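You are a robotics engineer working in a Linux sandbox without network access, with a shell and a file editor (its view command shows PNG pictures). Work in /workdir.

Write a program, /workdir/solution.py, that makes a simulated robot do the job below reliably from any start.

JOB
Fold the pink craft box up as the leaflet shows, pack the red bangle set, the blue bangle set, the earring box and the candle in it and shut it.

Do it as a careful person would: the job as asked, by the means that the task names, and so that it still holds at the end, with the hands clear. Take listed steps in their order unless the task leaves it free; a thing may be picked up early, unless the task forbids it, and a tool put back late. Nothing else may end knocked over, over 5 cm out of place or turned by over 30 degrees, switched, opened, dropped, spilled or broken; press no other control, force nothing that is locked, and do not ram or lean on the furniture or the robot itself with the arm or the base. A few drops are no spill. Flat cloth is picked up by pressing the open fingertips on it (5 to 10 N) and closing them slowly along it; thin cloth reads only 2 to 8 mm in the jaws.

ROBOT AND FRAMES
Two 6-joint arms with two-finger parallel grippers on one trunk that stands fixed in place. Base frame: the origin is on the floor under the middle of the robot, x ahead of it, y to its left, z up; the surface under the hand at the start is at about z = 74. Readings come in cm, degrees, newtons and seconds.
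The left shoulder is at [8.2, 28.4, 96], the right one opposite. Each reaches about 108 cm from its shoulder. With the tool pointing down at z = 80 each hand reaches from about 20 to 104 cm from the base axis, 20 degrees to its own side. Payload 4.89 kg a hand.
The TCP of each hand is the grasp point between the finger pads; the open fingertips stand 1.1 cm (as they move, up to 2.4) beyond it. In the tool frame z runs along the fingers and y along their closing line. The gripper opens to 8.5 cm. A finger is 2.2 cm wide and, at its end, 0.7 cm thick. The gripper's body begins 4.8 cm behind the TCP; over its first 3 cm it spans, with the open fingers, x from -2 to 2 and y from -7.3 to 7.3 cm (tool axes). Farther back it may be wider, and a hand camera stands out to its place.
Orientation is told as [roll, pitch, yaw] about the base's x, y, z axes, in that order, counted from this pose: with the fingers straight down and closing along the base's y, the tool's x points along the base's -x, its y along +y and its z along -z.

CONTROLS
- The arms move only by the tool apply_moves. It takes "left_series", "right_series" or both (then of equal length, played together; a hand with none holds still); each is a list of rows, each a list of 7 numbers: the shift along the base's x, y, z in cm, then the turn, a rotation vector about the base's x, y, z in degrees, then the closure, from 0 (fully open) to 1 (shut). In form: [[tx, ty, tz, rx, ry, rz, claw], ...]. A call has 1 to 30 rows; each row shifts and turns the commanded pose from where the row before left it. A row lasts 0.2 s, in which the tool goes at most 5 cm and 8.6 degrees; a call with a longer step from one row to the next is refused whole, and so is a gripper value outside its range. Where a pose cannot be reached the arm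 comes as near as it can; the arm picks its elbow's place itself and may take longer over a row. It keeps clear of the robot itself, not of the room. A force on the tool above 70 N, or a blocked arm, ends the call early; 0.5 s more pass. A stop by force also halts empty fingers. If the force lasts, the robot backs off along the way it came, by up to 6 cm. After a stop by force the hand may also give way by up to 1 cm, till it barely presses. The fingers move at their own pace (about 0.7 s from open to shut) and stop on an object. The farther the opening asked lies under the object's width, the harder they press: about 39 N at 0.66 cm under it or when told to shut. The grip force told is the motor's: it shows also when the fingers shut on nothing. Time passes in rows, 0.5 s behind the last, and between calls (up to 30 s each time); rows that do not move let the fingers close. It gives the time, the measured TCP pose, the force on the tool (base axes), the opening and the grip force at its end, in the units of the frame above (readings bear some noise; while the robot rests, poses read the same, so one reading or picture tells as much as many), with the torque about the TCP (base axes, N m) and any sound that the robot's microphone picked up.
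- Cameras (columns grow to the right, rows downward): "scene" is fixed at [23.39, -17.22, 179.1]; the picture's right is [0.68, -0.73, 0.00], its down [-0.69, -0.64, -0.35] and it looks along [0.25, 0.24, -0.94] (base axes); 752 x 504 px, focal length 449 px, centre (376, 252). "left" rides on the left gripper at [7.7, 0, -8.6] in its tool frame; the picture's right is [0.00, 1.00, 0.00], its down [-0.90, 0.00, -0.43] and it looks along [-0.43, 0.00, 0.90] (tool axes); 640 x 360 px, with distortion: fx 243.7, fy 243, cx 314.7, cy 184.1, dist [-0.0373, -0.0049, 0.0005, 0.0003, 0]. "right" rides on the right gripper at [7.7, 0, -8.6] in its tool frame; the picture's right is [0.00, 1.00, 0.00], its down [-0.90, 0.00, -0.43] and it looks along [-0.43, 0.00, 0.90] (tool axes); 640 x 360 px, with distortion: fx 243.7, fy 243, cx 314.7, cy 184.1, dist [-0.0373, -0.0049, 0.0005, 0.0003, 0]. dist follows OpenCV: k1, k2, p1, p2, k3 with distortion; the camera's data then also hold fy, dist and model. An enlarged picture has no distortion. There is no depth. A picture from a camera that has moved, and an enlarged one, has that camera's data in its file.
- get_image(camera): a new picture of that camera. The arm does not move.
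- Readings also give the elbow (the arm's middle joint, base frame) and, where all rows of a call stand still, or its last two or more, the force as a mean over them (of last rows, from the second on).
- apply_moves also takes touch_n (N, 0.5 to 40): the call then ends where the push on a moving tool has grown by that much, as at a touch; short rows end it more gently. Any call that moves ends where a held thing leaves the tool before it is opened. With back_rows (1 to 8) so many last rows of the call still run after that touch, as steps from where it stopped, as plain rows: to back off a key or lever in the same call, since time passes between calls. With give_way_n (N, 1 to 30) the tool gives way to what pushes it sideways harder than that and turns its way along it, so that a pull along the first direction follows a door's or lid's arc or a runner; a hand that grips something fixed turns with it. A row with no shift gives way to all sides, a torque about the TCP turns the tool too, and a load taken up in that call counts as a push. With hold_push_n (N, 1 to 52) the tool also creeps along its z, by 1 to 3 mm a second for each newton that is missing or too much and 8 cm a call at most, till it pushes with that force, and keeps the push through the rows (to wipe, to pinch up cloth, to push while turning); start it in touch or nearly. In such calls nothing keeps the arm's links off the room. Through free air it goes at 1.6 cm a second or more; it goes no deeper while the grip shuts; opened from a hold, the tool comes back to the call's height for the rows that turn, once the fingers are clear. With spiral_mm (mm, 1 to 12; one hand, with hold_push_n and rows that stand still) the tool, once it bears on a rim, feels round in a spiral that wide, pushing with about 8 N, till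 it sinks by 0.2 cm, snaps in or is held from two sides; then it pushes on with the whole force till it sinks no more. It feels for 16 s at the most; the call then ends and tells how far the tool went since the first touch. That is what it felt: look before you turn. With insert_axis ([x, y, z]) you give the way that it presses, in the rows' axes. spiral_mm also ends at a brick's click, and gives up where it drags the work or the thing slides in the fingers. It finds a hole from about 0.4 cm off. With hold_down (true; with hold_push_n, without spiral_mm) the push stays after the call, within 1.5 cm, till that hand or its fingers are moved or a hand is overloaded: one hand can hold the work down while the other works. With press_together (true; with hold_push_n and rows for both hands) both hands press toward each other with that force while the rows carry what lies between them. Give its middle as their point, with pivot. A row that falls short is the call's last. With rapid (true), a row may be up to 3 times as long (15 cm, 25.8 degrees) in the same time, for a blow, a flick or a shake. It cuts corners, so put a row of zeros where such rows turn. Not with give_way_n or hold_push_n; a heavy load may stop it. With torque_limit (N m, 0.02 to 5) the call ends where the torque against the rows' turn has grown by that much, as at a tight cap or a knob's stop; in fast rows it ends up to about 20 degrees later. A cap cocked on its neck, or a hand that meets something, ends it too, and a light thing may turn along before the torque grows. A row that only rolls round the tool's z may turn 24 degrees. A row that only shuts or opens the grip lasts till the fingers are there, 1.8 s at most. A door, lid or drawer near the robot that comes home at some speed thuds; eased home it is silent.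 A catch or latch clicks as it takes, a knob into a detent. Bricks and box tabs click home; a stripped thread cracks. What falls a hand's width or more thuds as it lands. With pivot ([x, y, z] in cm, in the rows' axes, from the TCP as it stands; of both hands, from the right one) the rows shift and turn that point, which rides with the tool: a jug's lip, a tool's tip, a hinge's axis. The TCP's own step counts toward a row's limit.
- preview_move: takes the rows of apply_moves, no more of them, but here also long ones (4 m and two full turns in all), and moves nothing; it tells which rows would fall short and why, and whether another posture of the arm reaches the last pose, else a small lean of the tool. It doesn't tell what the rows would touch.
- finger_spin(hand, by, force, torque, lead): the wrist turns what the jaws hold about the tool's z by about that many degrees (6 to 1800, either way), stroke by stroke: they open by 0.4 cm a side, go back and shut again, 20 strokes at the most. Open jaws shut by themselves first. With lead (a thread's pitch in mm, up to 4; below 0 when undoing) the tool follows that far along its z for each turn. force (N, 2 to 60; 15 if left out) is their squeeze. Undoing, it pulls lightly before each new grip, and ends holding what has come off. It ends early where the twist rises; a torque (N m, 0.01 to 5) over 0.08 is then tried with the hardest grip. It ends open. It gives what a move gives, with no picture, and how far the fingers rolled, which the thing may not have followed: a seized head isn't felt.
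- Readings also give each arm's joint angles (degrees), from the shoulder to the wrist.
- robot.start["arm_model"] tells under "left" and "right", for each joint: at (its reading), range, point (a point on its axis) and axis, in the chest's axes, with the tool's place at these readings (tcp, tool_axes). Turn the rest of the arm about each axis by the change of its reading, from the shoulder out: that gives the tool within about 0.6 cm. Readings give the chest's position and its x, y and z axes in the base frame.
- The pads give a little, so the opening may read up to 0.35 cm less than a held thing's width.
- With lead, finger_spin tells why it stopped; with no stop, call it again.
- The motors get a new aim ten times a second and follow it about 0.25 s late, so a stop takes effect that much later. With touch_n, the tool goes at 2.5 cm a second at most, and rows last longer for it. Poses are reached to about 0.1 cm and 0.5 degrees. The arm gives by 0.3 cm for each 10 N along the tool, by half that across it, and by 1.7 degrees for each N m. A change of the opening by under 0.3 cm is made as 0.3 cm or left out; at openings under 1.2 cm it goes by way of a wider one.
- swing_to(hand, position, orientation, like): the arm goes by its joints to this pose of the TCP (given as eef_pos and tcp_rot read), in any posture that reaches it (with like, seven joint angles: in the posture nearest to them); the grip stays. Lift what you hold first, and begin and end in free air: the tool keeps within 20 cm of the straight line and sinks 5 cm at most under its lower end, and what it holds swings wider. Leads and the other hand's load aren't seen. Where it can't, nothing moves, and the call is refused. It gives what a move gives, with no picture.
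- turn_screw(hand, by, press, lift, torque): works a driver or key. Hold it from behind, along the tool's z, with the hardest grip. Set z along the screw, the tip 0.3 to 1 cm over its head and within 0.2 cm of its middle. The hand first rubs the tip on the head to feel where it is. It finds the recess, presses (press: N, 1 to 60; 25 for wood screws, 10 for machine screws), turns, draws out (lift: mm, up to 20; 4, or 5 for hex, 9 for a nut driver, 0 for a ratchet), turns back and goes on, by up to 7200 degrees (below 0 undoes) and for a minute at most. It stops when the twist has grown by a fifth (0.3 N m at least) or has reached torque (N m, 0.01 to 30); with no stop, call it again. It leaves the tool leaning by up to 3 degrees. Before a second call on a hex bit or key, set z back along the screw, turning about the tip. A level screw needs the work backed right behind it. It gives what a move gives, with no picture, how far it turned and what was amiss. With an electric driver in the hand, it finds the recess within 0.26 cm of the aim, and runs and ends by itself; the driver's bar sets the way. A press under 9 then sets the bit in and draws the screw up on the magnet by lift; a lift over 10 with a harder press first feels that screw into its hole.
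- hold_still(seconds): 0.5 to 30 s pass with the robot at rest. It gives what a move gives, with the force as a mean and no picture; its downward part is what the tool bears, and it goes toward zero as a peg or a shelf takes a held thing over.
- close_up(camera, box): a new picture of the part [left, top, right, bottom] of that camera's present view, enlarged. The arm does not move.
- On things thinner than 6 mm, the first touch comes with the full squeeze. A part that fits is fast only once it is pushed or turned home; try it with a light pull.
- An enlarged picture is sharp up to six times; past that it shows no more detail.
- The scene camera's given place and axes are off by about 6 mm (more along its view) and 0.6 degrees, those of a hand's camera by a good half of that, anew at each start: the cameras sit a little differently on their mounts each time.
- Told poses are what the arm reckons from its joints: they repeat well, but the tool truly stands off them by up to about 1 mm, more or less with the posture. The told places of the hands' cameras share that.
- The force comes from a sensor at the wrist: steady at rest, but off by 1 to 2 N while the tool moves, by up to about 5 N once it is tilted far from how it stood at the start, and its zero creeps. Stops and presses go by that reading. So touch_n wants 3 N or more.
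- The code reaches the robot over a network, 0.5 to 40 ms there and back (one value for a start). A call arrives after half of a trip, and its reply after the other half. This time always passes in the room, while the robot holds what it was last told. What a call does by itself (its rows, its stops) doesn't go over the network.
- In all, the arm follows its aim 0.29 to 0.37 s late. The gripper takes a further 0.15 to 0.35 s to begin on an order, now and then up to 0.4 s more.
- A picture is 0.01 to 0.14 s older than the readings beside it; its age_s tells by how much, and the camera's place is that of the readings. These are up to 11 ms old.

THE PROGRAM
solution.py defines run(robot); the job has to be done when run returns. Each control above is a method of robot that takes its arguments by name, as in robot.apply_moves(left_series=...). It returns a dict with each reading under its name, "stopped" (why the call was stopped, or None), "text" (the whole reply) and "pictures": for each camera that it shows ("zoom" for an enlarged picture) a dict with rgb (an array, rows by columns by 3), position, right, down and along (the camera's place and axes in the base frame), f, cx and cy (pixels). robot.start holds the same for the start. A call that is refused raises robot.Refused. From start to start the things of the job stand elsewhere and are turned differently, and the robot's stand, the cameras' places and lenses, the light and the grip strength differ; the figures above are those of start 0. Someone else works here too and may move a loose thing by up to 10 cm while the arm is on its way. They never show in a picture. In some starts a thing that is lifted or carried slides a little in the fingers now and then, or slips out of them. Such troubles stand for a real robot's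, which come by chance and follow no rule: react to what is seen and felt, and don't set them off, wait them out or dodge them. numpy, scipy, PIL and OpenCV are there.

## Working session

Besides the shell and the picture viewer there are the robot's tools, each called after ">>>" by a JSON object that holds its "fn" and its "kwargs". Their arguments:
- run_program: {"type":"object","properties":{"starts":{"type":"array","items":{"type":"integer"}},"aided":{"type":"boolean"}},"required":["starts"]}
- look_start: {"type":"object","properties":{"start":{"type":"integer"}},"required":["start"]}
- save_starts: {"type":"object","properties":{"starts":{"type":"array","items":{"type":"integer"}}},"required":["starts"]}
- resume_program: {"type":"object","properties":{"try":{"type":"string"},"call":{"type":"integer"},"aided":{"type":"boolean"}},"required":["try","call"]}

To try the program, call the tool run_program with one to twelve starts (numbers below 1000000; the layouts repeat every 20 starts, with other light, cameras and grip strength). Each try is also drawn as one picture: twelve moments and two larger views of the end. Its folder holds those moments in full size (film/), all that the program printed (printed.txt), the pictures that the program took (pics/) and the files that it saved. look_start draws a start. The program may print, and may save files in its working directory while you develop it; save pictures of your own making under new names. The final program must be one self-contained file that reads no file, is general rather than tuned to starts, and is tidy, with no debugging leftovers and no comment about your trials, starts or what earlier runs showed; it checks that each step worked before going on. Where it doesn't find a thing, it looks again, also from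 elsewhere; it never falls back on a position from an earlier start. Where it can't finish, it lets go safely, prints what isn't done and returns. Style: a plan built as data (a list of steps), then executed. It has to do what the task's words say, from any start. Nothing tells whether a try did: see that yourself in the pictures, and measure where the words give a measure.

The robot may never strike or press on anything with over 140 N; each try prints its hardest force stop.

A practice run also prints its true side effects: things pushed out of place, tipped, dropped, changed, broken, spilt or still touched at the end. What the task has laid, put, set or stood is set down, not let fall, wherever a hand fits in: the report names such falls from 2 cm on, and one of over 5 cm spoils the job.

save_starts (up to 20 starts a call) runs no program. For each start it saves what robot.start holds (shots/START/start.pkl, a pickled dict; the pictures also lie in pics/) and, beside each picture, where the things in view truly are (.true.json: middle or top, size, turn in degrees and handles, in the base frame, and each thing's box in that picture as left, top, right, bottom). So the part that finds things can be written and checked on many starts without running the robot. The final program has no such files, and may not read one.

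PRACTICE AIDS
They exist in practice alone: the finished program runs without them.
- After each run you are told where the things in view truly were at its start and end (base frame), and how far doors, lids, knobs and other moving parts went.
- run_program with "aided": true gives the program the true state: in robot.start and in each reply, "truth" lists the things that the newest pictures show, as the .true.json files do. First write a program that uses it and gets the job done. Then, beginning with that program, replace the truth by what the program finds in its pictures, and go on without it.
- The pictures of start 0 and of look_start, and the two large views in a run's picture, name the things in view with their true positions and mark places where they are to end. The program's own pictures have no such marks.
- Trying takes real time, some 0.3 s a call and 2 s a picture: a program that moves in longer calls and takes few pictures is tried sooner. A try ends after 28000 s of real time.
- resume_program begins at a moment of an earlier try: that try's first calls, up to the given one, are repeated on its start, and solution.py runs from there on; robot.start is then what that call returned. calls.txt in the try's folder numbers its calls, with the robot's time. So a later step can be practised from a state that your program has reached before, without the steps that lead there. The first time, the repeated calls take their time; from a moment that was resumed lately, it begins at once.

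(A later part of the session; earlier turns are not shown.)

```bash
cd /workdir; for f in e5 e7 e8 e9 e10 e11 e12 e13 e14; do echo "#### $f"; cat dev/$f.py; done; ls runs; cat dev/t_see.py dev/t_cal.py
```

```text
#### e5
def run(robot):
    B=begin(robot); look(B)
    for h,o,sv in (('right','left',-1),('left','right',1)):
        B.go(h,B.F.p(0,sv*18,14),ori(B),1)
        press(B,o,0,-sv*4.5,ori(B,0,(0,-sv,0),22),32)
        H=(0,sv*8.15,.15); e=(0,sv,0)
        look(B)
        pry(B,h,H,e,4.55,0); look(B)
        R,off,r=push(B,h,H,e,4.55,0,130,wait=2); look(B,'over')
        unpush(B,h,H,e,R,off,r,130); look(B)
        for su in (-1,1): ear(B,h,su,sv,72,165); look(B)
        up(B,h,4); B.go(h,B.F.p(0,sv*22,16),ori(B)); up(B,o,10)
    B.go('right',B.F.p(0,-22,16),ori(B)); look(B,'end')
#### e7
def run(robot):
    B=begin(robot); look(B)
    h,o='right','left'
    B.path({k:[(at(B,(0,sv*12.5,9),ori(B,0,(0,sv,0),15),TIP),ori(B,0,(0,sv,0),15),1),(at(B,(0,sv*12.5,2.8),ori(B,0,(0,sv,0),15),TIP),None,1)] for k,sv in(('right',-1),('left',1))})
    B.path({k:[(at(B,(0,sv*8.9,3.2),ori(B,0,(0,sv,0),15),TIP),None,1)] for k,sv in(('right',-1),('left',1))},speed=.5)
    B.path({k:[(at(B,(0,sv*11.5,3.2),ori(B,0,(0,sv,0),15),TIP),None,1),(at(B,(0,sv*12.5,10),ori(B,0,(0,sv,0),15),TIP),None,1)] for k,sv in(('right',-1),('left',1))},speed=1.5); look(B)
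    B.go(h,B.F.p(-17,-3,12),ori(B,90))
    press(B,o,5.5,0,ori(B,-90,(1,.7,0),22),30)
    e=(-1,0,0); look(B)
    H=(-12.,0,.15)
    pry(B,h,H,e,4.65,90,top=78); 
    R=ori(B,90,e,4.5); side=np.sign((B.F.R@V(*e))@R[:,1])
    B.go(h,at(B,(-17.8,0,3.5),R,pad(.3,side)),speed=1.5); look(B,'pried',at=(-5,0,2))
    B.go(h,at(B,(-17.6,0,.45),R,pad(.3,side)),speed=1.5)
    P=[]
    for t in np.arange(15,88,4):
        c=cw(np.interp(t,[40,87],[6,1.6])); p=arc(H,e,4.65,t,.15); p[2]=max(.45,p[2]-np.interp(t,[55,87],[1.6,2.1]))
        R=ori(B,90,e,np.interp(t,[60,87],[4.5,0]))
        P.append((at(B,p,R,pad(c,side)),R,c))
    B.path({h:P}); show(B,h); look(B,'pried2',at=(-5,0,2))
    R=ori(B,90)
    B.go(h,at(B,(-12.1,0,2.7),R,TIP),R); B.go(h,None,None,1); rest(B,h,2); show(B,h); look(B,'grip',at=(-5,0,2))
    P=[]
    for a in np.arange(0,91,5):
        t=np.interp(a,[0,60,90],[90,90,110]); link=np.interp(a,[0,60,90],[65,92,115])
        A=arc((-7.17,0,.15),e,4.55,a); I=arc(A,e,.63,link); R=ori(B,90,(1,0,0),t-90)
        P.append((at(B,arc(I,e,2.1,t),R,TIP),R,None))
    B.path({h:P[:7]}); show(B,h); look(B,'a30',at=(-5,0,2))
    B.path({h:P[7:13]}); show(B,h); look(B,'a60',at=(-5,0,2))
    B.path({h:P[13:]}); show(B,h); look(B,'a90',at=(-5,0,2))
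    B.path({h:P[:9:-1]}); B.go(h,None,None,cw(3.8)); rest(B,h); up(B,h,4); look(B,'free',at=(-5,0,2))
    w=3.8; c=cw(w); R=ori(B,90,e,10); side=np.sign(B.F.R[:,0]@R[:,1]); o2=V(0,side*(w/2+.35),tiplen(c))
    B.go(h,at(B,(-14.5,0,10),R,o2),R,c); B.go(h,at(B,(-14.5,0,6.4),R,o2),speed=2)
    B.go(h,at(B,(-8,0,6.8),R,o2),speed=.8); show(B,h); look(B,'p8',at=(-5,0,2))
    P=[]
    for ph in np.arange(34,125,7.):
        R=ori(B,90,e,np.interp(ph,[20,60,90,120],[10,25,25,12])); P.append((at(B,roll_pt(90,ph,3.1,.45),R,o2),R,None))
    B.path({h:P[:4]},speed=.6); show(B,h); look(B,'r55',at=(-5,0,2)); B.pic(h,name='h55')
    B.path({h:P[4:8]},speed=.6); show(B,h); look(B,'r83',at=(-5,0,2)); B.pic(h,name='h83')
    B.path({h:P[8:]},speed=.6); show(B,h); look(B,'r118',at=(-5,0,2)); B.pic(h,name='h118')
    for w,z,a in ((3.2,2.6,8),(2.4,2,4),(1.6,1.6,0),(.8,1.5,0)):
        c=cw(w); R=ori(B,90,e,a)
        B.go(h,at(B,(-7.32,0,z),R,pad(c,-side)),R,c,speed=.4); rest(B,h); show(B,h); B.pic(h,name=f'w{w}'); ang(B)
    B.go(h,None,None,cw(3)); rest(B,h); up(B,h,8); look(B,'end',at=(-5,0,2)); B.pic(h,name='hend')
#### e8
def run(robot):
    B=begin(robot); look(B)
    h,o='right','left'; e=(-1,0,0)
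    up(B,o,6)
    R=ori(B,-180,(1,0,0),8); off=V(0,0,tiplen(0))
    B.go(o,at(B,(6.9,0,9),R,off),R,0); B.go(o,at(B,(6.9,0,5.8),R,off),speed=2)
    B.go(o,at(B,(6.9,0,4.6),R,off),speed=.4); show(B,o); B.pic(o,name='ears0'); ang(B)
    B.path({o:[(None,None,None)]*10},hold_push_n=22,hold_down=True,insert_axis=[0,0,-1]); show(B,o); B.pic(o,name='ears1'); look(B); print(tip(B,o,off))
    w=3.8; c=cw(w); R=ori(B,90,e,10); side=np.sign(B.F.R[:,0]@R[:,1]); o2=V(0,side*(w/2+.35),tiplen(c))
    B.go(h,at(B,(-14.5,0,10),R,o2),R,c); B.go(h,at(B,(-14.5,0,6.4),R,o2),speed=2)
    B.go(h,at(B,(-8,0,6.8),R,o2),speed=.8); show(B,h); look(B,'p8',at=(-5,0,2))
    P=[]
    for ph in np.arange(34,125,7.):
        R=ori(B,90,e,np.interp(ph,[20,60,90,120],[10,25,25,12])); P.append((at(B,roll_pt(90,ph,3.1,.45),R,o2),R,None))
    B.path({h:P[:4]},speed=.6); show(B,h); look(B,'r55',at=(-5,0,2)); B.pic(h,name='h55')
    B.path({h:P[4:8]},speed=.6); show(B,h); look(B,'r83',at=(-5,0,2)); B.pic(h,name='h83')
    B.path({h:P[8:]},speed=.6); show(B,h); look(B,'r118',at=(-5,0,2)); B.pic(h,name='h118')
    for w,z,a in ((3.2,2.6,8),(2.4,2,4),(1.6,1.6,0),(.8,1.5,0)):
        c=cw(w); R=ori(B,90,e,a)
        B.go(h,at(B,(-7.32,0,z),R,pad(c,-side)),R,c,speed=.4); rest(B,h); show(B,h); B.pic(o,name=f'w{w}'); ang(B)
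    B.go(h,None,None,cw(3)); rest(B,h); up(B,h,8); look(B,'end',at=(-5,0,2)); B.pic(h,name='hend')
    up(B,o,8); look(B,'end2',at=(-5,0,2))
#### e9
def run(robot):
    B=begin(robot); look(B)
    h,o='right','left'; e=(-1,0,0)
    R=ori(B,90,e,0); side=np.sign(B.F.R[:,0]@R[:,1])
    B.claw[h]=cw(.5)
    B.go(h,at(B,(-6.85,0,2.3),R,TIP),R,cw(.5),turn=2); rest(B,h); show(B,h); B.pic(o); ang(B); print(B.read[h+'_finger_force'])
    for i in range(5):
        B.go(h,B.cmd[h][0]-.5*Z,speed=.2); rest(B,h); show(B,h); B.pic(o); ang(B); print(B.read[h+'_finger_force'])
        if B.read[h+'_force'][2]>48: break
    B.sync(h); B.go(h,None,None,cw(3)); rest(B,h); up(B,h,8); look(B,'end',at=(-5,0,2)); B.pic(h,name='hend')
    up(B,o,8); look(B,'end2',at=(-5,0,2))
#### e10
def run(robot):
    B=begin(robot); look(B)
    h,o='right','left'
    B.go(o,B.F.p(6,10,18),ori(B,-90)); B.go(o,B.F.p(14,14,18),ori(B,0))
    R=ori(B,90)
    B.go(h,at(B,(-6.85,0,8),R,TIP),R,cw(2.5)); B.go(h,at(B,(-6.85,0,2.5),R,TIP),speed=2); B.go(h,None,None,cw(.5)); rest(B,h)
    B.go(h,at(B,(-11.85,0,2.5),R,TIP),speed=1); B.go(h,None,None,cw(2.5)); rest(B,h); up(B,h,8); look(B,'drag',at=(0,0,2))
    for h,o,sv in (('right','left',-1),('left','right',1)):
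        B.go(h,B.F.p(19.5,sv*16,14),ori(B),1)
        press(B,o,19.5,-sv*4.,ori(B,0,(0,-sv,0),22),32)
        H=(19.5,sv*7.7,.15); e=(0,sv,0)
        look(B,at=(10,0,0)); look(B,at=(19,0,0))
        pry(B,h,H,e,3.75,0,top=70); look(B,at=(19,0,0))
        R,off,r=fold(B,h,H,e,3.75,0,175,wait=1); look(B,f'over{sv}',at=(19,0,0))
        unpush(B,h,H,e,R,off,r,170); look(B,at=(19,0,0))
        up(B,h,4); B.go(h,B.F.p(19,sv*20,16),ori(B)); up(B,o,10); look(B,at=(10,0,0))
    h,o='right','left'
    B.go(h,B.F.p(26,-3,14),ori(B,90),1)
    press(B,o,13.5,0,ori(B,-90,(-1,.7,0),22),30); look(B,at=(10,0,0))
    H=(24.95,0,.15); e=(1,0,0)
    pry(B,h,H,e,3.8,90,top=70); look(B,at=(19,0,0))
    R,off,r=fold(B,h,H,e,3.8,90,125,wait=1,lean=10); look(B,'overf',at=(19,0,0))
    unpush(B,h,H,e,R,off,r,125); look(B,'flap',at=(19,0,0)); up(B,o,10); B.go(h,B.F.p(19,-20,16),ori(B)); look(B,'end',at=(12,0,0),rad=18)
#### e11
def run(robot):
    B=begin(robot); look(B)
    h,o='right','left'; e=(-1,0,0)
    B.go(h,B.F.p(-8,-14,14),ori(B,90,(0,-1,0),15))
    R=ori(B,-180,(1,0,0),15); B.go(o,B.F.p(-3,0,7),R)
    c=B.pic(o,name='in0'); zoom_on(B,c,B.F.p(-6.5,4.5,.5),2.5,'in1',cam=o)
    B.go(o,B.F.p(-3,6,14),ori(B,-90,(0,1,0),25),1)
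    R=ori(B,90,(0,-1,0),12)
    B.go(h,at(B,(-6.85,-3,8),R,TIP),R,cw(2.5)); B.go(h,at(B,(-6.85,-3,1.8),R,TIP),speed=1.5); B.go(h,None,None,cw(.3)); rest(B,h); show(B,h); look(B,at=(-5,0,2))
    R=ori(B,-90,(0,1,0),25); off=V(0,0,tiplen(1))
    B.go(o,at(B,(-6.6,5.5,7),R,TIP),R,1); B.go(o,at(B,(-6.6,5.5,5.6),R,TIP),speed=1)
    for i in range(4):
        B.go(o,B.cmd[o][0]-.5*Z,speed=.2); rest(B,o); show(B,o); B.pic(h); ang(B)
    B.go(h,None,None,cw(2.5)); rest(B,h); show(B,o); B.pic(h); ang(B)
    up(B,o,6); up(B,h,8); B.go(h,B.F.p(-8,-14,14),ori(B,90,(0,-1,0),15)); look(B,'end',at=(-5,0,2))
    R=ori(B,-170,(1,0,0),15); B.go(o,B.F.p(-3,0,14),R); B.go(o,B.F.p(-3,0,7),R)
    c=B.pic(o,name='in2'); zoom_on(B,c,B.F.p(-6.5,4.5,.5),2.5,'in3',cam=o)
#### e12
def run(robot):
    B=begin(robot); look(B,at=(10,0,0))
    h,o,sv='right','left',-1
    B.go(h,B.F.p(19.5,sv*16,14),ori(B),1)
    press(B,o,19.5,-sv*3.,ori(B,-90,(0,-sv,0),22),38)
    H=(19.5,sv*7.7,.15); e=(0,sv,0)
    look(B,at=(19,0,0))
    pry3(B,h,H,e,3.75,0); look(B,at=(19,0,0))
    R,off,r=fold(B,h,H,e,3.75,0,175,wait=0); look(B,f'over{sv}',at=(19,0,0))
    unpush(B,h,H,e,R,off,r,170); look(B,at=(19,0,0))
    up(B,h,4); B.go(h,B.F.p(24,sv*10,14),ori(B,90)); up(B,o,10); look(B,at=(10,0,0))
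    press(B,o,0,2,ori(B,-90,(-.3,1,0),25),25); look(B,at=(10,0,0))
    def P(b,t,a):
        Hl,Hf,d,n,df,nf=chain(b,t,a-b-t); R=ori(B,90,(1,0,0),90-a)
        return at(B,Hf+1.6*df,R,TIP),R,None
    p,R,_=P(0,0,70); B.go(h,p-5*R[:,2],R,cw(3)); B.go(h,p,speed=1.5); B.go(h,None,None,1); rest(B,h); show(B,h)
    Q=[P(b,b/12,np.interp(b,[0,90],[70,135])) for b in np.arange(0,91,4.5)]
    B.path({h:Q[:11]}); show(B,h); look(B,'l45',at=(10,0,4))
    B.path({h:Q[11:]}); show(B,h); look(B,'l90',at=(10,0,4))
    B.path({h:Q[:10:-2]}); B.go(h,None,None,cw(4)); rest(B,h); p,R=B.cmd[h]; B.go(h,p-5*R[:,2],speed=2); look(B,'lfree',at=(10,0,4))
    up(B,o,10); B.go(o,B.F.p(-12,12,14),ori(B,0)); B.go(h,B.F.p(22,-14,22),ori(B,90)); look(B,'end',at=(8,0,4),rad=18)
#### e13
def run(robot):
    B=begin(robot); look(B,at=(5,0,2))
    A,S='right','left'
    Rs=ori(B,0,(-1,0,0),20); so=V(0,0,tiplen(0)); xs=np.sign(B.F.R[:,0]@Rs[:,0]); so=so+V(xs*1.1,0,0)
    B.go(S,at(B,(-8.5,0,9),Rs,so),Rs,0); B.go(S,at(B,(-8.2,0,2),Rs,so),speed=2); B.go(S,at(B,(-7.4,0,2),Rs,so),speed=.5); show(B,S)
    w=6.; c=cw(w)
    def PA(b,t,s,lam,gap=0):
        R=ori(B,90,(1,0,0),lam); side=np.sign(B.F.R[:,0]@R[:,1]); off=V(0,-side*(w/2+.7),tiplen(c))
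        Hl,Hf,d,n,df,nf=chain(b,t)
        p=Hl+s*d+(.15+gap)*n
        if b+t<85:
            p=Hf+V(.15+gap,0,0)-2*V(np.sin(np.radians(lam)),0,np.cos(np.radians(lam)))+V(.4,0,0)
        return at(B,p,R,off),R,c
    p,R,_=PA(35,0,11.5,15,1.5); B.go(A,p+V(0,0,7),R,c); B.go(A,p,speed=2)
    K=np.array([(35,0,11.5,15),(70,20,11.2,15),(82,35,9,18),(86,55,6.5,26),(88,70,5.5,33)],float)
    def seg(i,n=6): return [PA(*(K[i]+(K[i+1]-K[i])*k/n)) for k in range(1,n+1)]
    for i in range(4):
        B.path({A:seg(i)},speed=1.5); show(B,A); look(B,f'c{i}',at=(0,0,4)); B.pic(S,name=f's{i}'); ang(B)
    P=[(at(B,(-8.6,0,5),Rs,so),None,None),(at(B,(-8.3,0,7.0),Rs,so),None,None)]
    B.path({S:P},speed=1); look(B,'b0',at=(0,0,4)); B.pic(S,name='sb0')
    B.path({S:[(at(B,(-7.1,0,7.0),Rs,so),None,None),(at(B,(-5.5,0,6.3),Rs,so),None,None)]},speed=.5); show(B,S); look(B,'b1',at=(0,0,4)); B.pic(S,name='sb1')
    B.go(A,*PA(89,77,5.5,26),speed=.3,turn=2); show(B,A,S); look(B,'d0',at=(0,0,4)); B.pic(S,name='sd0')
    B.go(S,at(B,(-9,0,7.5),Rs,so),speed=1); B.go(S,at(B,(-8.2,0,2),Rs,so),speed=2); B.go(S,at(B,(-7.4,0,2),Rs,so),speed=.5); B.pic(S,name='sd1'); ang(B)
    B.go(A,*PA(90,90,5.5,12),speed=.3,turn=2); show(B,A,S); look(B,'d2',at=(0,0,4)); B.pic(S,name='sd2')
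    B.go(A,B.cmd[A][0]+V(.5,0,3),speed=.5); look(B,'free',at=(0,0,4)); B.pic(S,name='sfree'); ang(B)
    B.r.hold_still(seconds=5); look(B,'free2',at=(0,0,4)); B.pic(S,name='sfree2'); ang(B)
#### e14
def run(robot):
    B=begin(robot); look(B,at=(0,0,2))
    A,S='right','left'
    Rs=ori(B,0,(-1,0,0),20); so=V(0,0,tiplen(0)); xs=np.sign(B.F.R[:,0]@Rs[:,0]); so=so+V(xs*1.1,0,0)
    w=6.; c=cw(w); B.claw[A]=c
    def PA(b,t,s,lam,gap=0):
        R=ori(B,90,(1,0,0),lam); side=np.sign(B.F.R[:,0]@R[:,1]); off=V(0,-side*(w/2+.7),tiplen(c))
        Hl,Hf,d,n,df,nf=chain(b,t)
        return at(B,Hl+s*d+(.15+gap)*n,R,off),R,c
    def PS(t,ph,r=2.):
        Hl,Hf,d,n,df,nf=chain(90,t,ph); return at(B,Hf+r*df+.15*nf,Rs,so),Rs,0
    B.path({S:[(at(B,(-8.3,0,8.3),Rs,so),Rs,0)]+[PS(67,ph) for ph in (65,80,90,102)]},speed=.5); show(B,S); B.pic(S,name='sb1'); ang(B)
    B.path({S:[PS(t,102) for t in (70,73,76,78.5)],A:[PA(88,t+4,5.5,90-t+11) for t in (70,73,76,78.5)]},speed=.4); show(B,A,S); B.pic(S,name='sd0'); ang(B)
    B.go(S,at(B,(-9,0,5.6),Rs,so),speed=.5); B.go(S,at(B,(-8.2,0,2),Rs,so),speed=2); B.go(S,at(B,(-7.4,0,2),Rs,so),speed=.5); B.pic(S,name='sd1'); ang(B); look(B,'d1',at=(0,0,4))
    B.go(A,*PA(88,88,5.5,15),speed=.3,turn=2); show(B,A,S);  B.pic(S,name='sd2'); ang(B)
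    B.go(A,*PA(88,93,5.5,12),speed=.3,turn=2); show(B,A,S); look(B,'d2',at=(0,0,4)); B.pic(S,name='sd3')
    B.go(A,B.cmd[A][0]+V(.5,0,6),speed=.5); look(B,'free',at=(0,0,4)); B.pic(S,name='sfree'); ang(B)
    B.r.hold_still(seconds=5); look(B,'free2',at=(0,0,4)); B.pic(S,name='sfree2'); ang(B)
002_start0
003_start0
004_start15
005_start15
006_start5
007_start5
008_start5
009_start5
010_start5
011_start5
012_start5
013_start5
014_start5
015_start5
016_start5
017_start5
018_start5
019_start5
020_start5
021_start5
022_start5
023_start5
024_start5
025_start5
026_start5
027_start5
028_start5
029_start10
029_start14
029_start17
029_start3
029_start4
029_start7
import pickle,sys,time,json,glob
exec(''.join(open(f'src/{f}.py').read() for f in('a_base','b_box','c_arm','d_see')))
np.set_printoptions(precision=2,suppress=True,linewidth=200)
def overlay(box,view,sc=1):
    im=np.clip(view.colour[...,::-1],0,255).astype(np.uint8).copy(); im=cv2.resize(im,None,fx=sc,fy=sc,interpolation=cv2.INTER_CUBIC)
    idx,n,f,tot=match_edges(box,view,3); P=view.project(box.place(EDGE_POINTS)[idx]); e=((P-f)*n).sum(1)
    for p,r in zip(P,e): cv2.circle(im,tuple(((p+.5)*sc-.5).round().astype(int).tolist()),1,(0,200,0) if abs(r)<.6 else (255,0,0) if r<0 else (0,0,255),-1)
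    return im
if __name__=='__main__':
  ims=[]
  for i in range(20):
    s=pickle.load(open(f'shots/{i}/start.pkl','rb'))
    T=json.load(open(f'shots/{i}/pics/000_scene.true.json')); T=T if isinstance(T,list) else T['things']; b=[t for t in T if t['name']=='pink craft box'][0]
    balls=np.vstack([arm_balls(h,vec(*s[h+'_eef_pos'],0,0,0,8.5)[None])[0] for h in HANDS])
    t=time.time()
    vs=[View(c,s['pictures'][c],np.zeros(6),balls) for c in('left','right','scene')]
    box=search(Box(48,0,0,74.),vs,24,60); t1=time.time()
    for v in vs: v.balance_on_table(box)
    m={c:np.zeros(6) for c in('left','right','scene')}
    b2,sh,ag=fit_box(box,vs,mounts=m)
    print(i,vec(box.x,box.y,box.heading)-(*b['centre'][:2],b['yaw']+90),vec(b2.x,b2.y,b2.heading,b2.table)-(*b['centre'][:2],b['yaw']+90,74),sh,ag,round(t1-t,2),round(time.time()-t1,2))
    if i in(0,1,3,11): ims.append(np.hstack([overlay(b2,vs[0]),overlay(b2,vs[1]),cv2.resize(overlay(b2,vs[2]),(537,360))]))
  cv2.imwrite('/tmp/m.png',np.vstack(ims))
exec(open('dev/t_see.py').read().split("if __name__")[0])
sys.path.insert(0,"dev"); from lib import PIV
def true_pose(truths):
    A=[];P=[]
    for T in truths:
        for t in T or []:
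            n=t['name'][15:]
            if n in PIV: A.append(PIV[n]);P.append(t['pivot'][:2])
            if t['name']=='pink craft box': A.append((0,0));P.append(t['centre'][:2])
    A=np.array(A);P=np.array(P);_,k=np.unique(A,axis=0,return_index=True);A=A[k];P=P[k];a=A-A.mean(0);p=P-P.mean(0)
    y=np.degrees(np.arctan2((a[:,0]*p[:,1]-a[:,1]*p[:,0]).sum(),(a*p).sum()));R=turn(y*Z)[:2,:2]
    return vec(*(P.mean(0)-R@A.mean(0)),y,74)
res={}
flat=np.vstack(list(EDGE_POINTS.values())); owner=sum([[n]*len(p) for n,p in EDGE_POINTS.items()],[])
for d in sorted(glob.glob('runs/029*')):
    data=pickle.load(open(d+'/survey.pkl','rb')); tp=true_pose([x[3] for x in data])
    vs=[View(c,p,np.zeros(6),b) for c,p,b,_ in data if c!='scene']
    zs=[v for v in vs if not any(v.dist)]; vs=[v for v in vs if any(v.dist)]
    box=Box(*(tp+(.4,-.3,.5,0)))
    for v in vs+zs: v.balance_on_table(box)
    m={c:np.zeros(6) for c in HANDS}; t=time.time()
    b,sh,ag=fit_box(box,vs,mounts=m)
    print(d,vec(b.x,b.y,b.heading,b.table)-tp,sh,ag,m,round(time.time()-t,2))
    out=[]
    for v in vs+zs:
        v.set_mount(m[v.camera]); b1,s1,a1=fit_box(b,[v]); out.append(vec(b1.x-b.x,b1.y-b.y,b1.heading-b.heading))
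        idx,n,f,tot=match_edges(b,v,4); P=b.place(EDGE_POINTS)[idx]; Q=b.place({k:p[:,:3]+.1*p[:,3:] for k,p in EDGE_POINTS.items()})[idx]
        g=((v.project(Q)-v.project(P))*n).sum(1)/.1; e=((f-v.project(P))*n).sum(1)/g
        for i,x,gg in zip(idx,e,g):
            if gg>0: res.setdefault((owner[i],tuple(flat[i,3:5].round(1)),any(v.dist)),[]).append(x)
    print('   ',np.abs(out).max(0))
    if 'start14' in d: cv2.imwrite('/tmp/m.png',np.vstack([np.hstack([overlay(b,v,1) for v in vs[:3]]),np.hstack([overlay(b,v,1) for v in vs[3:]])])); cv2.imwrite('/tmp/z.png',overlay(b,zs[0],2))
for k in sorted(res):
    if k[2] and (k[0],k[1],False) in res: print(k[0],[float(x) for x in k[1]],len(res[k]),round(np.median(res[k]),3),'zoom',round(np.median(res[k[0],k[1],False]),3))
```

```bash
cd /workdir; ls start0/pics shots/0/pics; cat dev/mont.py dev/top.py dev/p.sh; ls runs/029_start14 runs/029_start14/pics; python -c "
import json
T=json.load(open('shots/0/pics/000_scene.true.json'))
T=T if isinstance(T,list) else T['things']
for t in T: print(t)
"
```

```text
shots/0/pics:
000_left.json
000_left.png
000_left.true.json
000_right.json
000_right.png
000_right.true.json
000_scene.json
000_scene.png
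000_scene.true.json

start0/pics:
000_left.json
000_left.png
000_right.json
000_right.png
000_scene.json
000_scene.png
import sys,cv2,numpy as np
out=sys.argv[1]; n=int(sys.argv[2]); w=int(sys.argv[3]); fs=sys.argv[4:]
ims=[]
for f in fs:
    im=cv2.imread(f); s=w/im.shape[1]; im=cv2.resize(im,(w,int(im.shape[0]*s)),interpolation=cv2.INTER_AREA if s<1 else cv2.INTER_CUBIC)
    cv2.putText(im,f.split('/')[-1][:-4],(4,16),0,.55,(0,0,0),3);cv2.putText(im,f.split('/')[-1][:-4],(4,16),0,.55,(0,255,255),1); ims.append(im)
rows=[]
for i in range(0,len(ims),n):
    r=ims[i:i+n]; h=max(x.shape[0] for x in r)
    r=[np.pad(x,((0,h-x.shape[0]),(0,0),(0,0))) for x in r]+[np.zeros((h,w,3),np.uint8)]*(n-len(r))
    rows.append(np.hstack(r))
cv2.imwrite(out,np.vstack(rows))
import pickle,numpy as np,json,cv2,sys,glob
sys.path.insert(0,'dev')
from lib import *
ims=[]
for i in range(20):
    s=pickle.load(open(f'shots/{i}/start.pkl','rb')); c=s['pictures']['scene']
    T=[]
    for f in glob.glob(f'shots/{i}/pics/*.true.json'):
        d=json.load(open(f)); T+=d if isinstance(d,list) else d['things']
    sc=4
    xs=np.arange(100,0,-1/sc); ys=np.arange(50,-50,-1/sc); G=np.stack([*np.meshgrid(xs,ys,indexing='ij'),np.full((len(xs),len(ys)),74.)],-1)
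    uv=project({k:(np.array(v) if k in('position','right','down','along') else v) for k,v in c.items()},G).astype(np.float32)
    im=cv2.remap(c['rgb'][...,::-1].copy(),uv[...,0],uv[...,1],cv2.INTER_LINEAR)
    for x in range(0,100,10): cv2.line(im,(0,(100-x)*sc),(6,(100-x)*sc),(0,255,255),1)
    cv2.putText(im,str(i),(8,20),0,.7,(0,255,255),2); ims.append(im)
    names={}
    for t in T: names.setdefault(t['name'],[]).append(t)
    b=names['pink craft box'][0]; F=Frame(b['centre'],b['yaw']+90)
    out=[]
    for n in names:
        if 'craft box ' in n and 'leaflet' not in n or 'pearl' in n: continue
        seen=set()
        for t in names[n]:
            k=tuple(np.round(t.get('centre',t.get('top')),0))
            if k not in seen and ('leaf' in n or 'instr' in n or n in('bangle set','earring box','candle')): seen.add(k); out.append((n[:8],(F.inv(t['centre'])[:2]).round(1).tolist() if 'leaf' not in n else (t['centre'],t['yaw'],t.get('size'))))
    print(i,b['centre'],round(b['yaw']+90),out)
print(names.keys())
cv2.imwrite('/tmp/m.png',np.vstack([np.hstack(ims[r*5:r*5+5]) for r in range(4)]))
#!/bin/bash
# print the newest run's output
cd /workdir; d=$(ls -d runs/* | tail -1); echo $d; date; cat $d/printed.txt | sed -e "s/[']//g" | tail -${1:-80}
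runs/029_start14:
calls.txt
film
film.png
pics
printed.txt
solution.py
survey.pkl

runs/029_start14/pics:
000_left.json
000_left.png
000_right.json
000_right.png
000_scene.json
000_scene.png
004_scene.json
004_scene.png
018_left.json
018_left.png
019_zoom.json
019_zoom.png
022_left.json
022_left.png
024_left.json
024_left.png
028_right.json
028_right.png
029_zoom.json
029_zoom.png
032_right.json
032_right.png
034_right.json
034_right.png
{'name': 'pink craft box', 'centre': [41.4, 5.4, 74.1], 'size': [16.3, 14.3, 0.3], 'yaw': -72.0, 'tilt': 0, 'foot_top_z': [74.0, 74.3], 'box': [312, 258, 399, 338]}
{'name': 'bangle set', 'centre': [53.5, 28.6, 74.9], 'size': [5.6, 5.5, 1.8], 'yaw': 114.0, 'tilt': 0, 'foot_top_z': [74.0, 75.8], 'box': [313, 192, 336, 214]}
{'name': 'pink craft box inside', 'top': [41.6, 5.4, 74.3], 'size': [13.6, 10.6], 'yaw': -72.0}
{'name': 'bangle set', 'centre': [36.6, -12.6, 74.9], 'size': [5.6, 5.5, 1.8], 'yaw': -1.0, 'tilt': 0, 'foot_top_z': [74.0, 75.8], 'box': [386, 351, 411, 377]}
{'name': 'earring box', 'centre': [40.6, 27.3, 74.9], 'size': [5.2, 4.0, 1.9], 'yaw': -37.0, 'tilt': 0, 'foot_top_z': [74.0, 75.9], 'box': [279, 229, 302, 249]}
{'name': 'candle', 'centre': [33.3, -24.7, 74.9], 'size': [4.8, 4.8, 1.8], 'yaw': 20.0, 'tilt': 0, 'foot_top_z': [74.0, 75.8], 'box': [417, 401, 440, 425]}
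{'name': 'pink craft box right side', 'centre': [44.7, -4.5, 74.1], 'moves': 'turns', 'axis': [-0.95, -0.31, 0.0], 'pivot': [43.9, -2.4, 74.1], 'now': 0.0, 'shut_open': [90.0, 0.0], 'box': [375, 286, 416, 345]}
{'name': 'pink craft box right back ear', 'centre': [53.5, -1.6, 74.1], 'handles': [[55.2, -0.6, 74.1]], 'moves': 'turns', 'axis': [0.31, -0.95, 0.0], 'pivot': [51.2, -2.4, 74.1], 'now': 0.0, 'shut_open': [90.0, 0.0], 'box': [400, 268, 420, 293]}
{'name': 'pearl coil', 'centre': [50.6, -33.4, 74.5], 'size': [3.0, 2.9, 1.0], 'yaw': 170.0, 'tilt': 0, 'foot_top_z': [74.0, 75.0], 'box': [501, 376, 515, 390]}
{'name': 'pearl coil', 'centre': [44.0, -33.4, 74.5], 'size': [3.0, 2.9, 1.0], 'yaw': 40.0, 'tilt': 0, 'foot_top_z': [74.0, 75.0], 'box': [482, 397, 497, 412]}
{'name': 'pink craft box right front ear', 'centre': [35.5, -7.5, 74.1], 'handles': [[33.2, -7.8, 74.1]], 'moves': 'turns', 'axis': [-0.31, 0.95, 0.0], 'pivot': [38.2, -6.7, 74.1], 'now': -0.0, 'shut_open': [90.0, 0.0], 'box': [365, 337, 391, 366]}
{'name': 'pink craft box right lid wing', 'centre': [62.0, 2.3, 74.1], 'handles': [[63.4, 1.4, 74.1]], 'moves': 'turns', 'axis': [-0.95, -0.31, 0.0], 'pivot': [61.2, 3.8, 74.1], 'now': 0.0, 'shut_open': [90.0, 0.0], 'box': [406, 226, 436, 267]}
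{'name': 'pearl coil', 'centre': [37.4, -33.4, 74.5], 'size': [3.0, 2.9, 1.0], 'yaw': 110.0, 'tilt': 0, 'foot_top_z': [74.0, 75.0], 'box': [463, 421, 478, 436]}
{'name': 'pearl coil', 'centre': [50.6, -40.0, 74.5], 'size': [3.0, 2.9, 1.0], 'yaw': -80.0, 'tilt': 0, 'foot_top_z': [74.0, 75.0], 'box': [524, 397, 539, 411]}
{'name': 'pink craft box left lid wing', 'centre': [56.1, 20.1, 74.1], 'handles': [[56.7, 21.6, 74.1]], 'moves': 'turns', 'axis': [0.95, 0.31, 0.0], 'pivot': [56.4, 18.4, 74.1], 'now': 0.0, 'shut_open': [90.0, 0.0], 'box': [344, 201, 370, 241]}
{'name': 'pearl coil', 'centre': [44.0, -40.0, 74.5], 'size': [3.0, 2.9, 1.0], 'yaw': -150.0, 'tilt': 0, 'foot_top_z': [74.0, 75.0], 'box': [506, 420, 521, 435]}
```

View /workdir/start0/pics/000_scene.png

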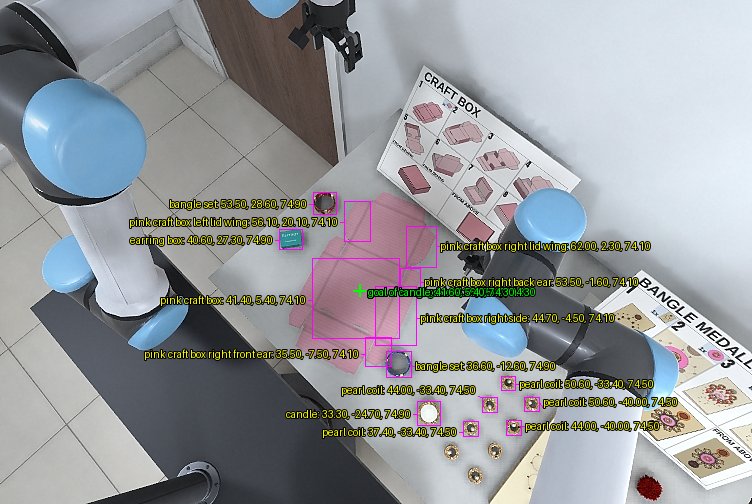

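```bash
cd /workdir; python dev/mont.py /tmp/m.png 3 640 runs/029_start{3,14,17}/pics/0{18,22,24}_left.png runs/029_start14/pics/0{28,32,34}_right.png 2>&1 || ls runs/029_start3/pics runs/029_start17/pics
```

```text
(no output)
```

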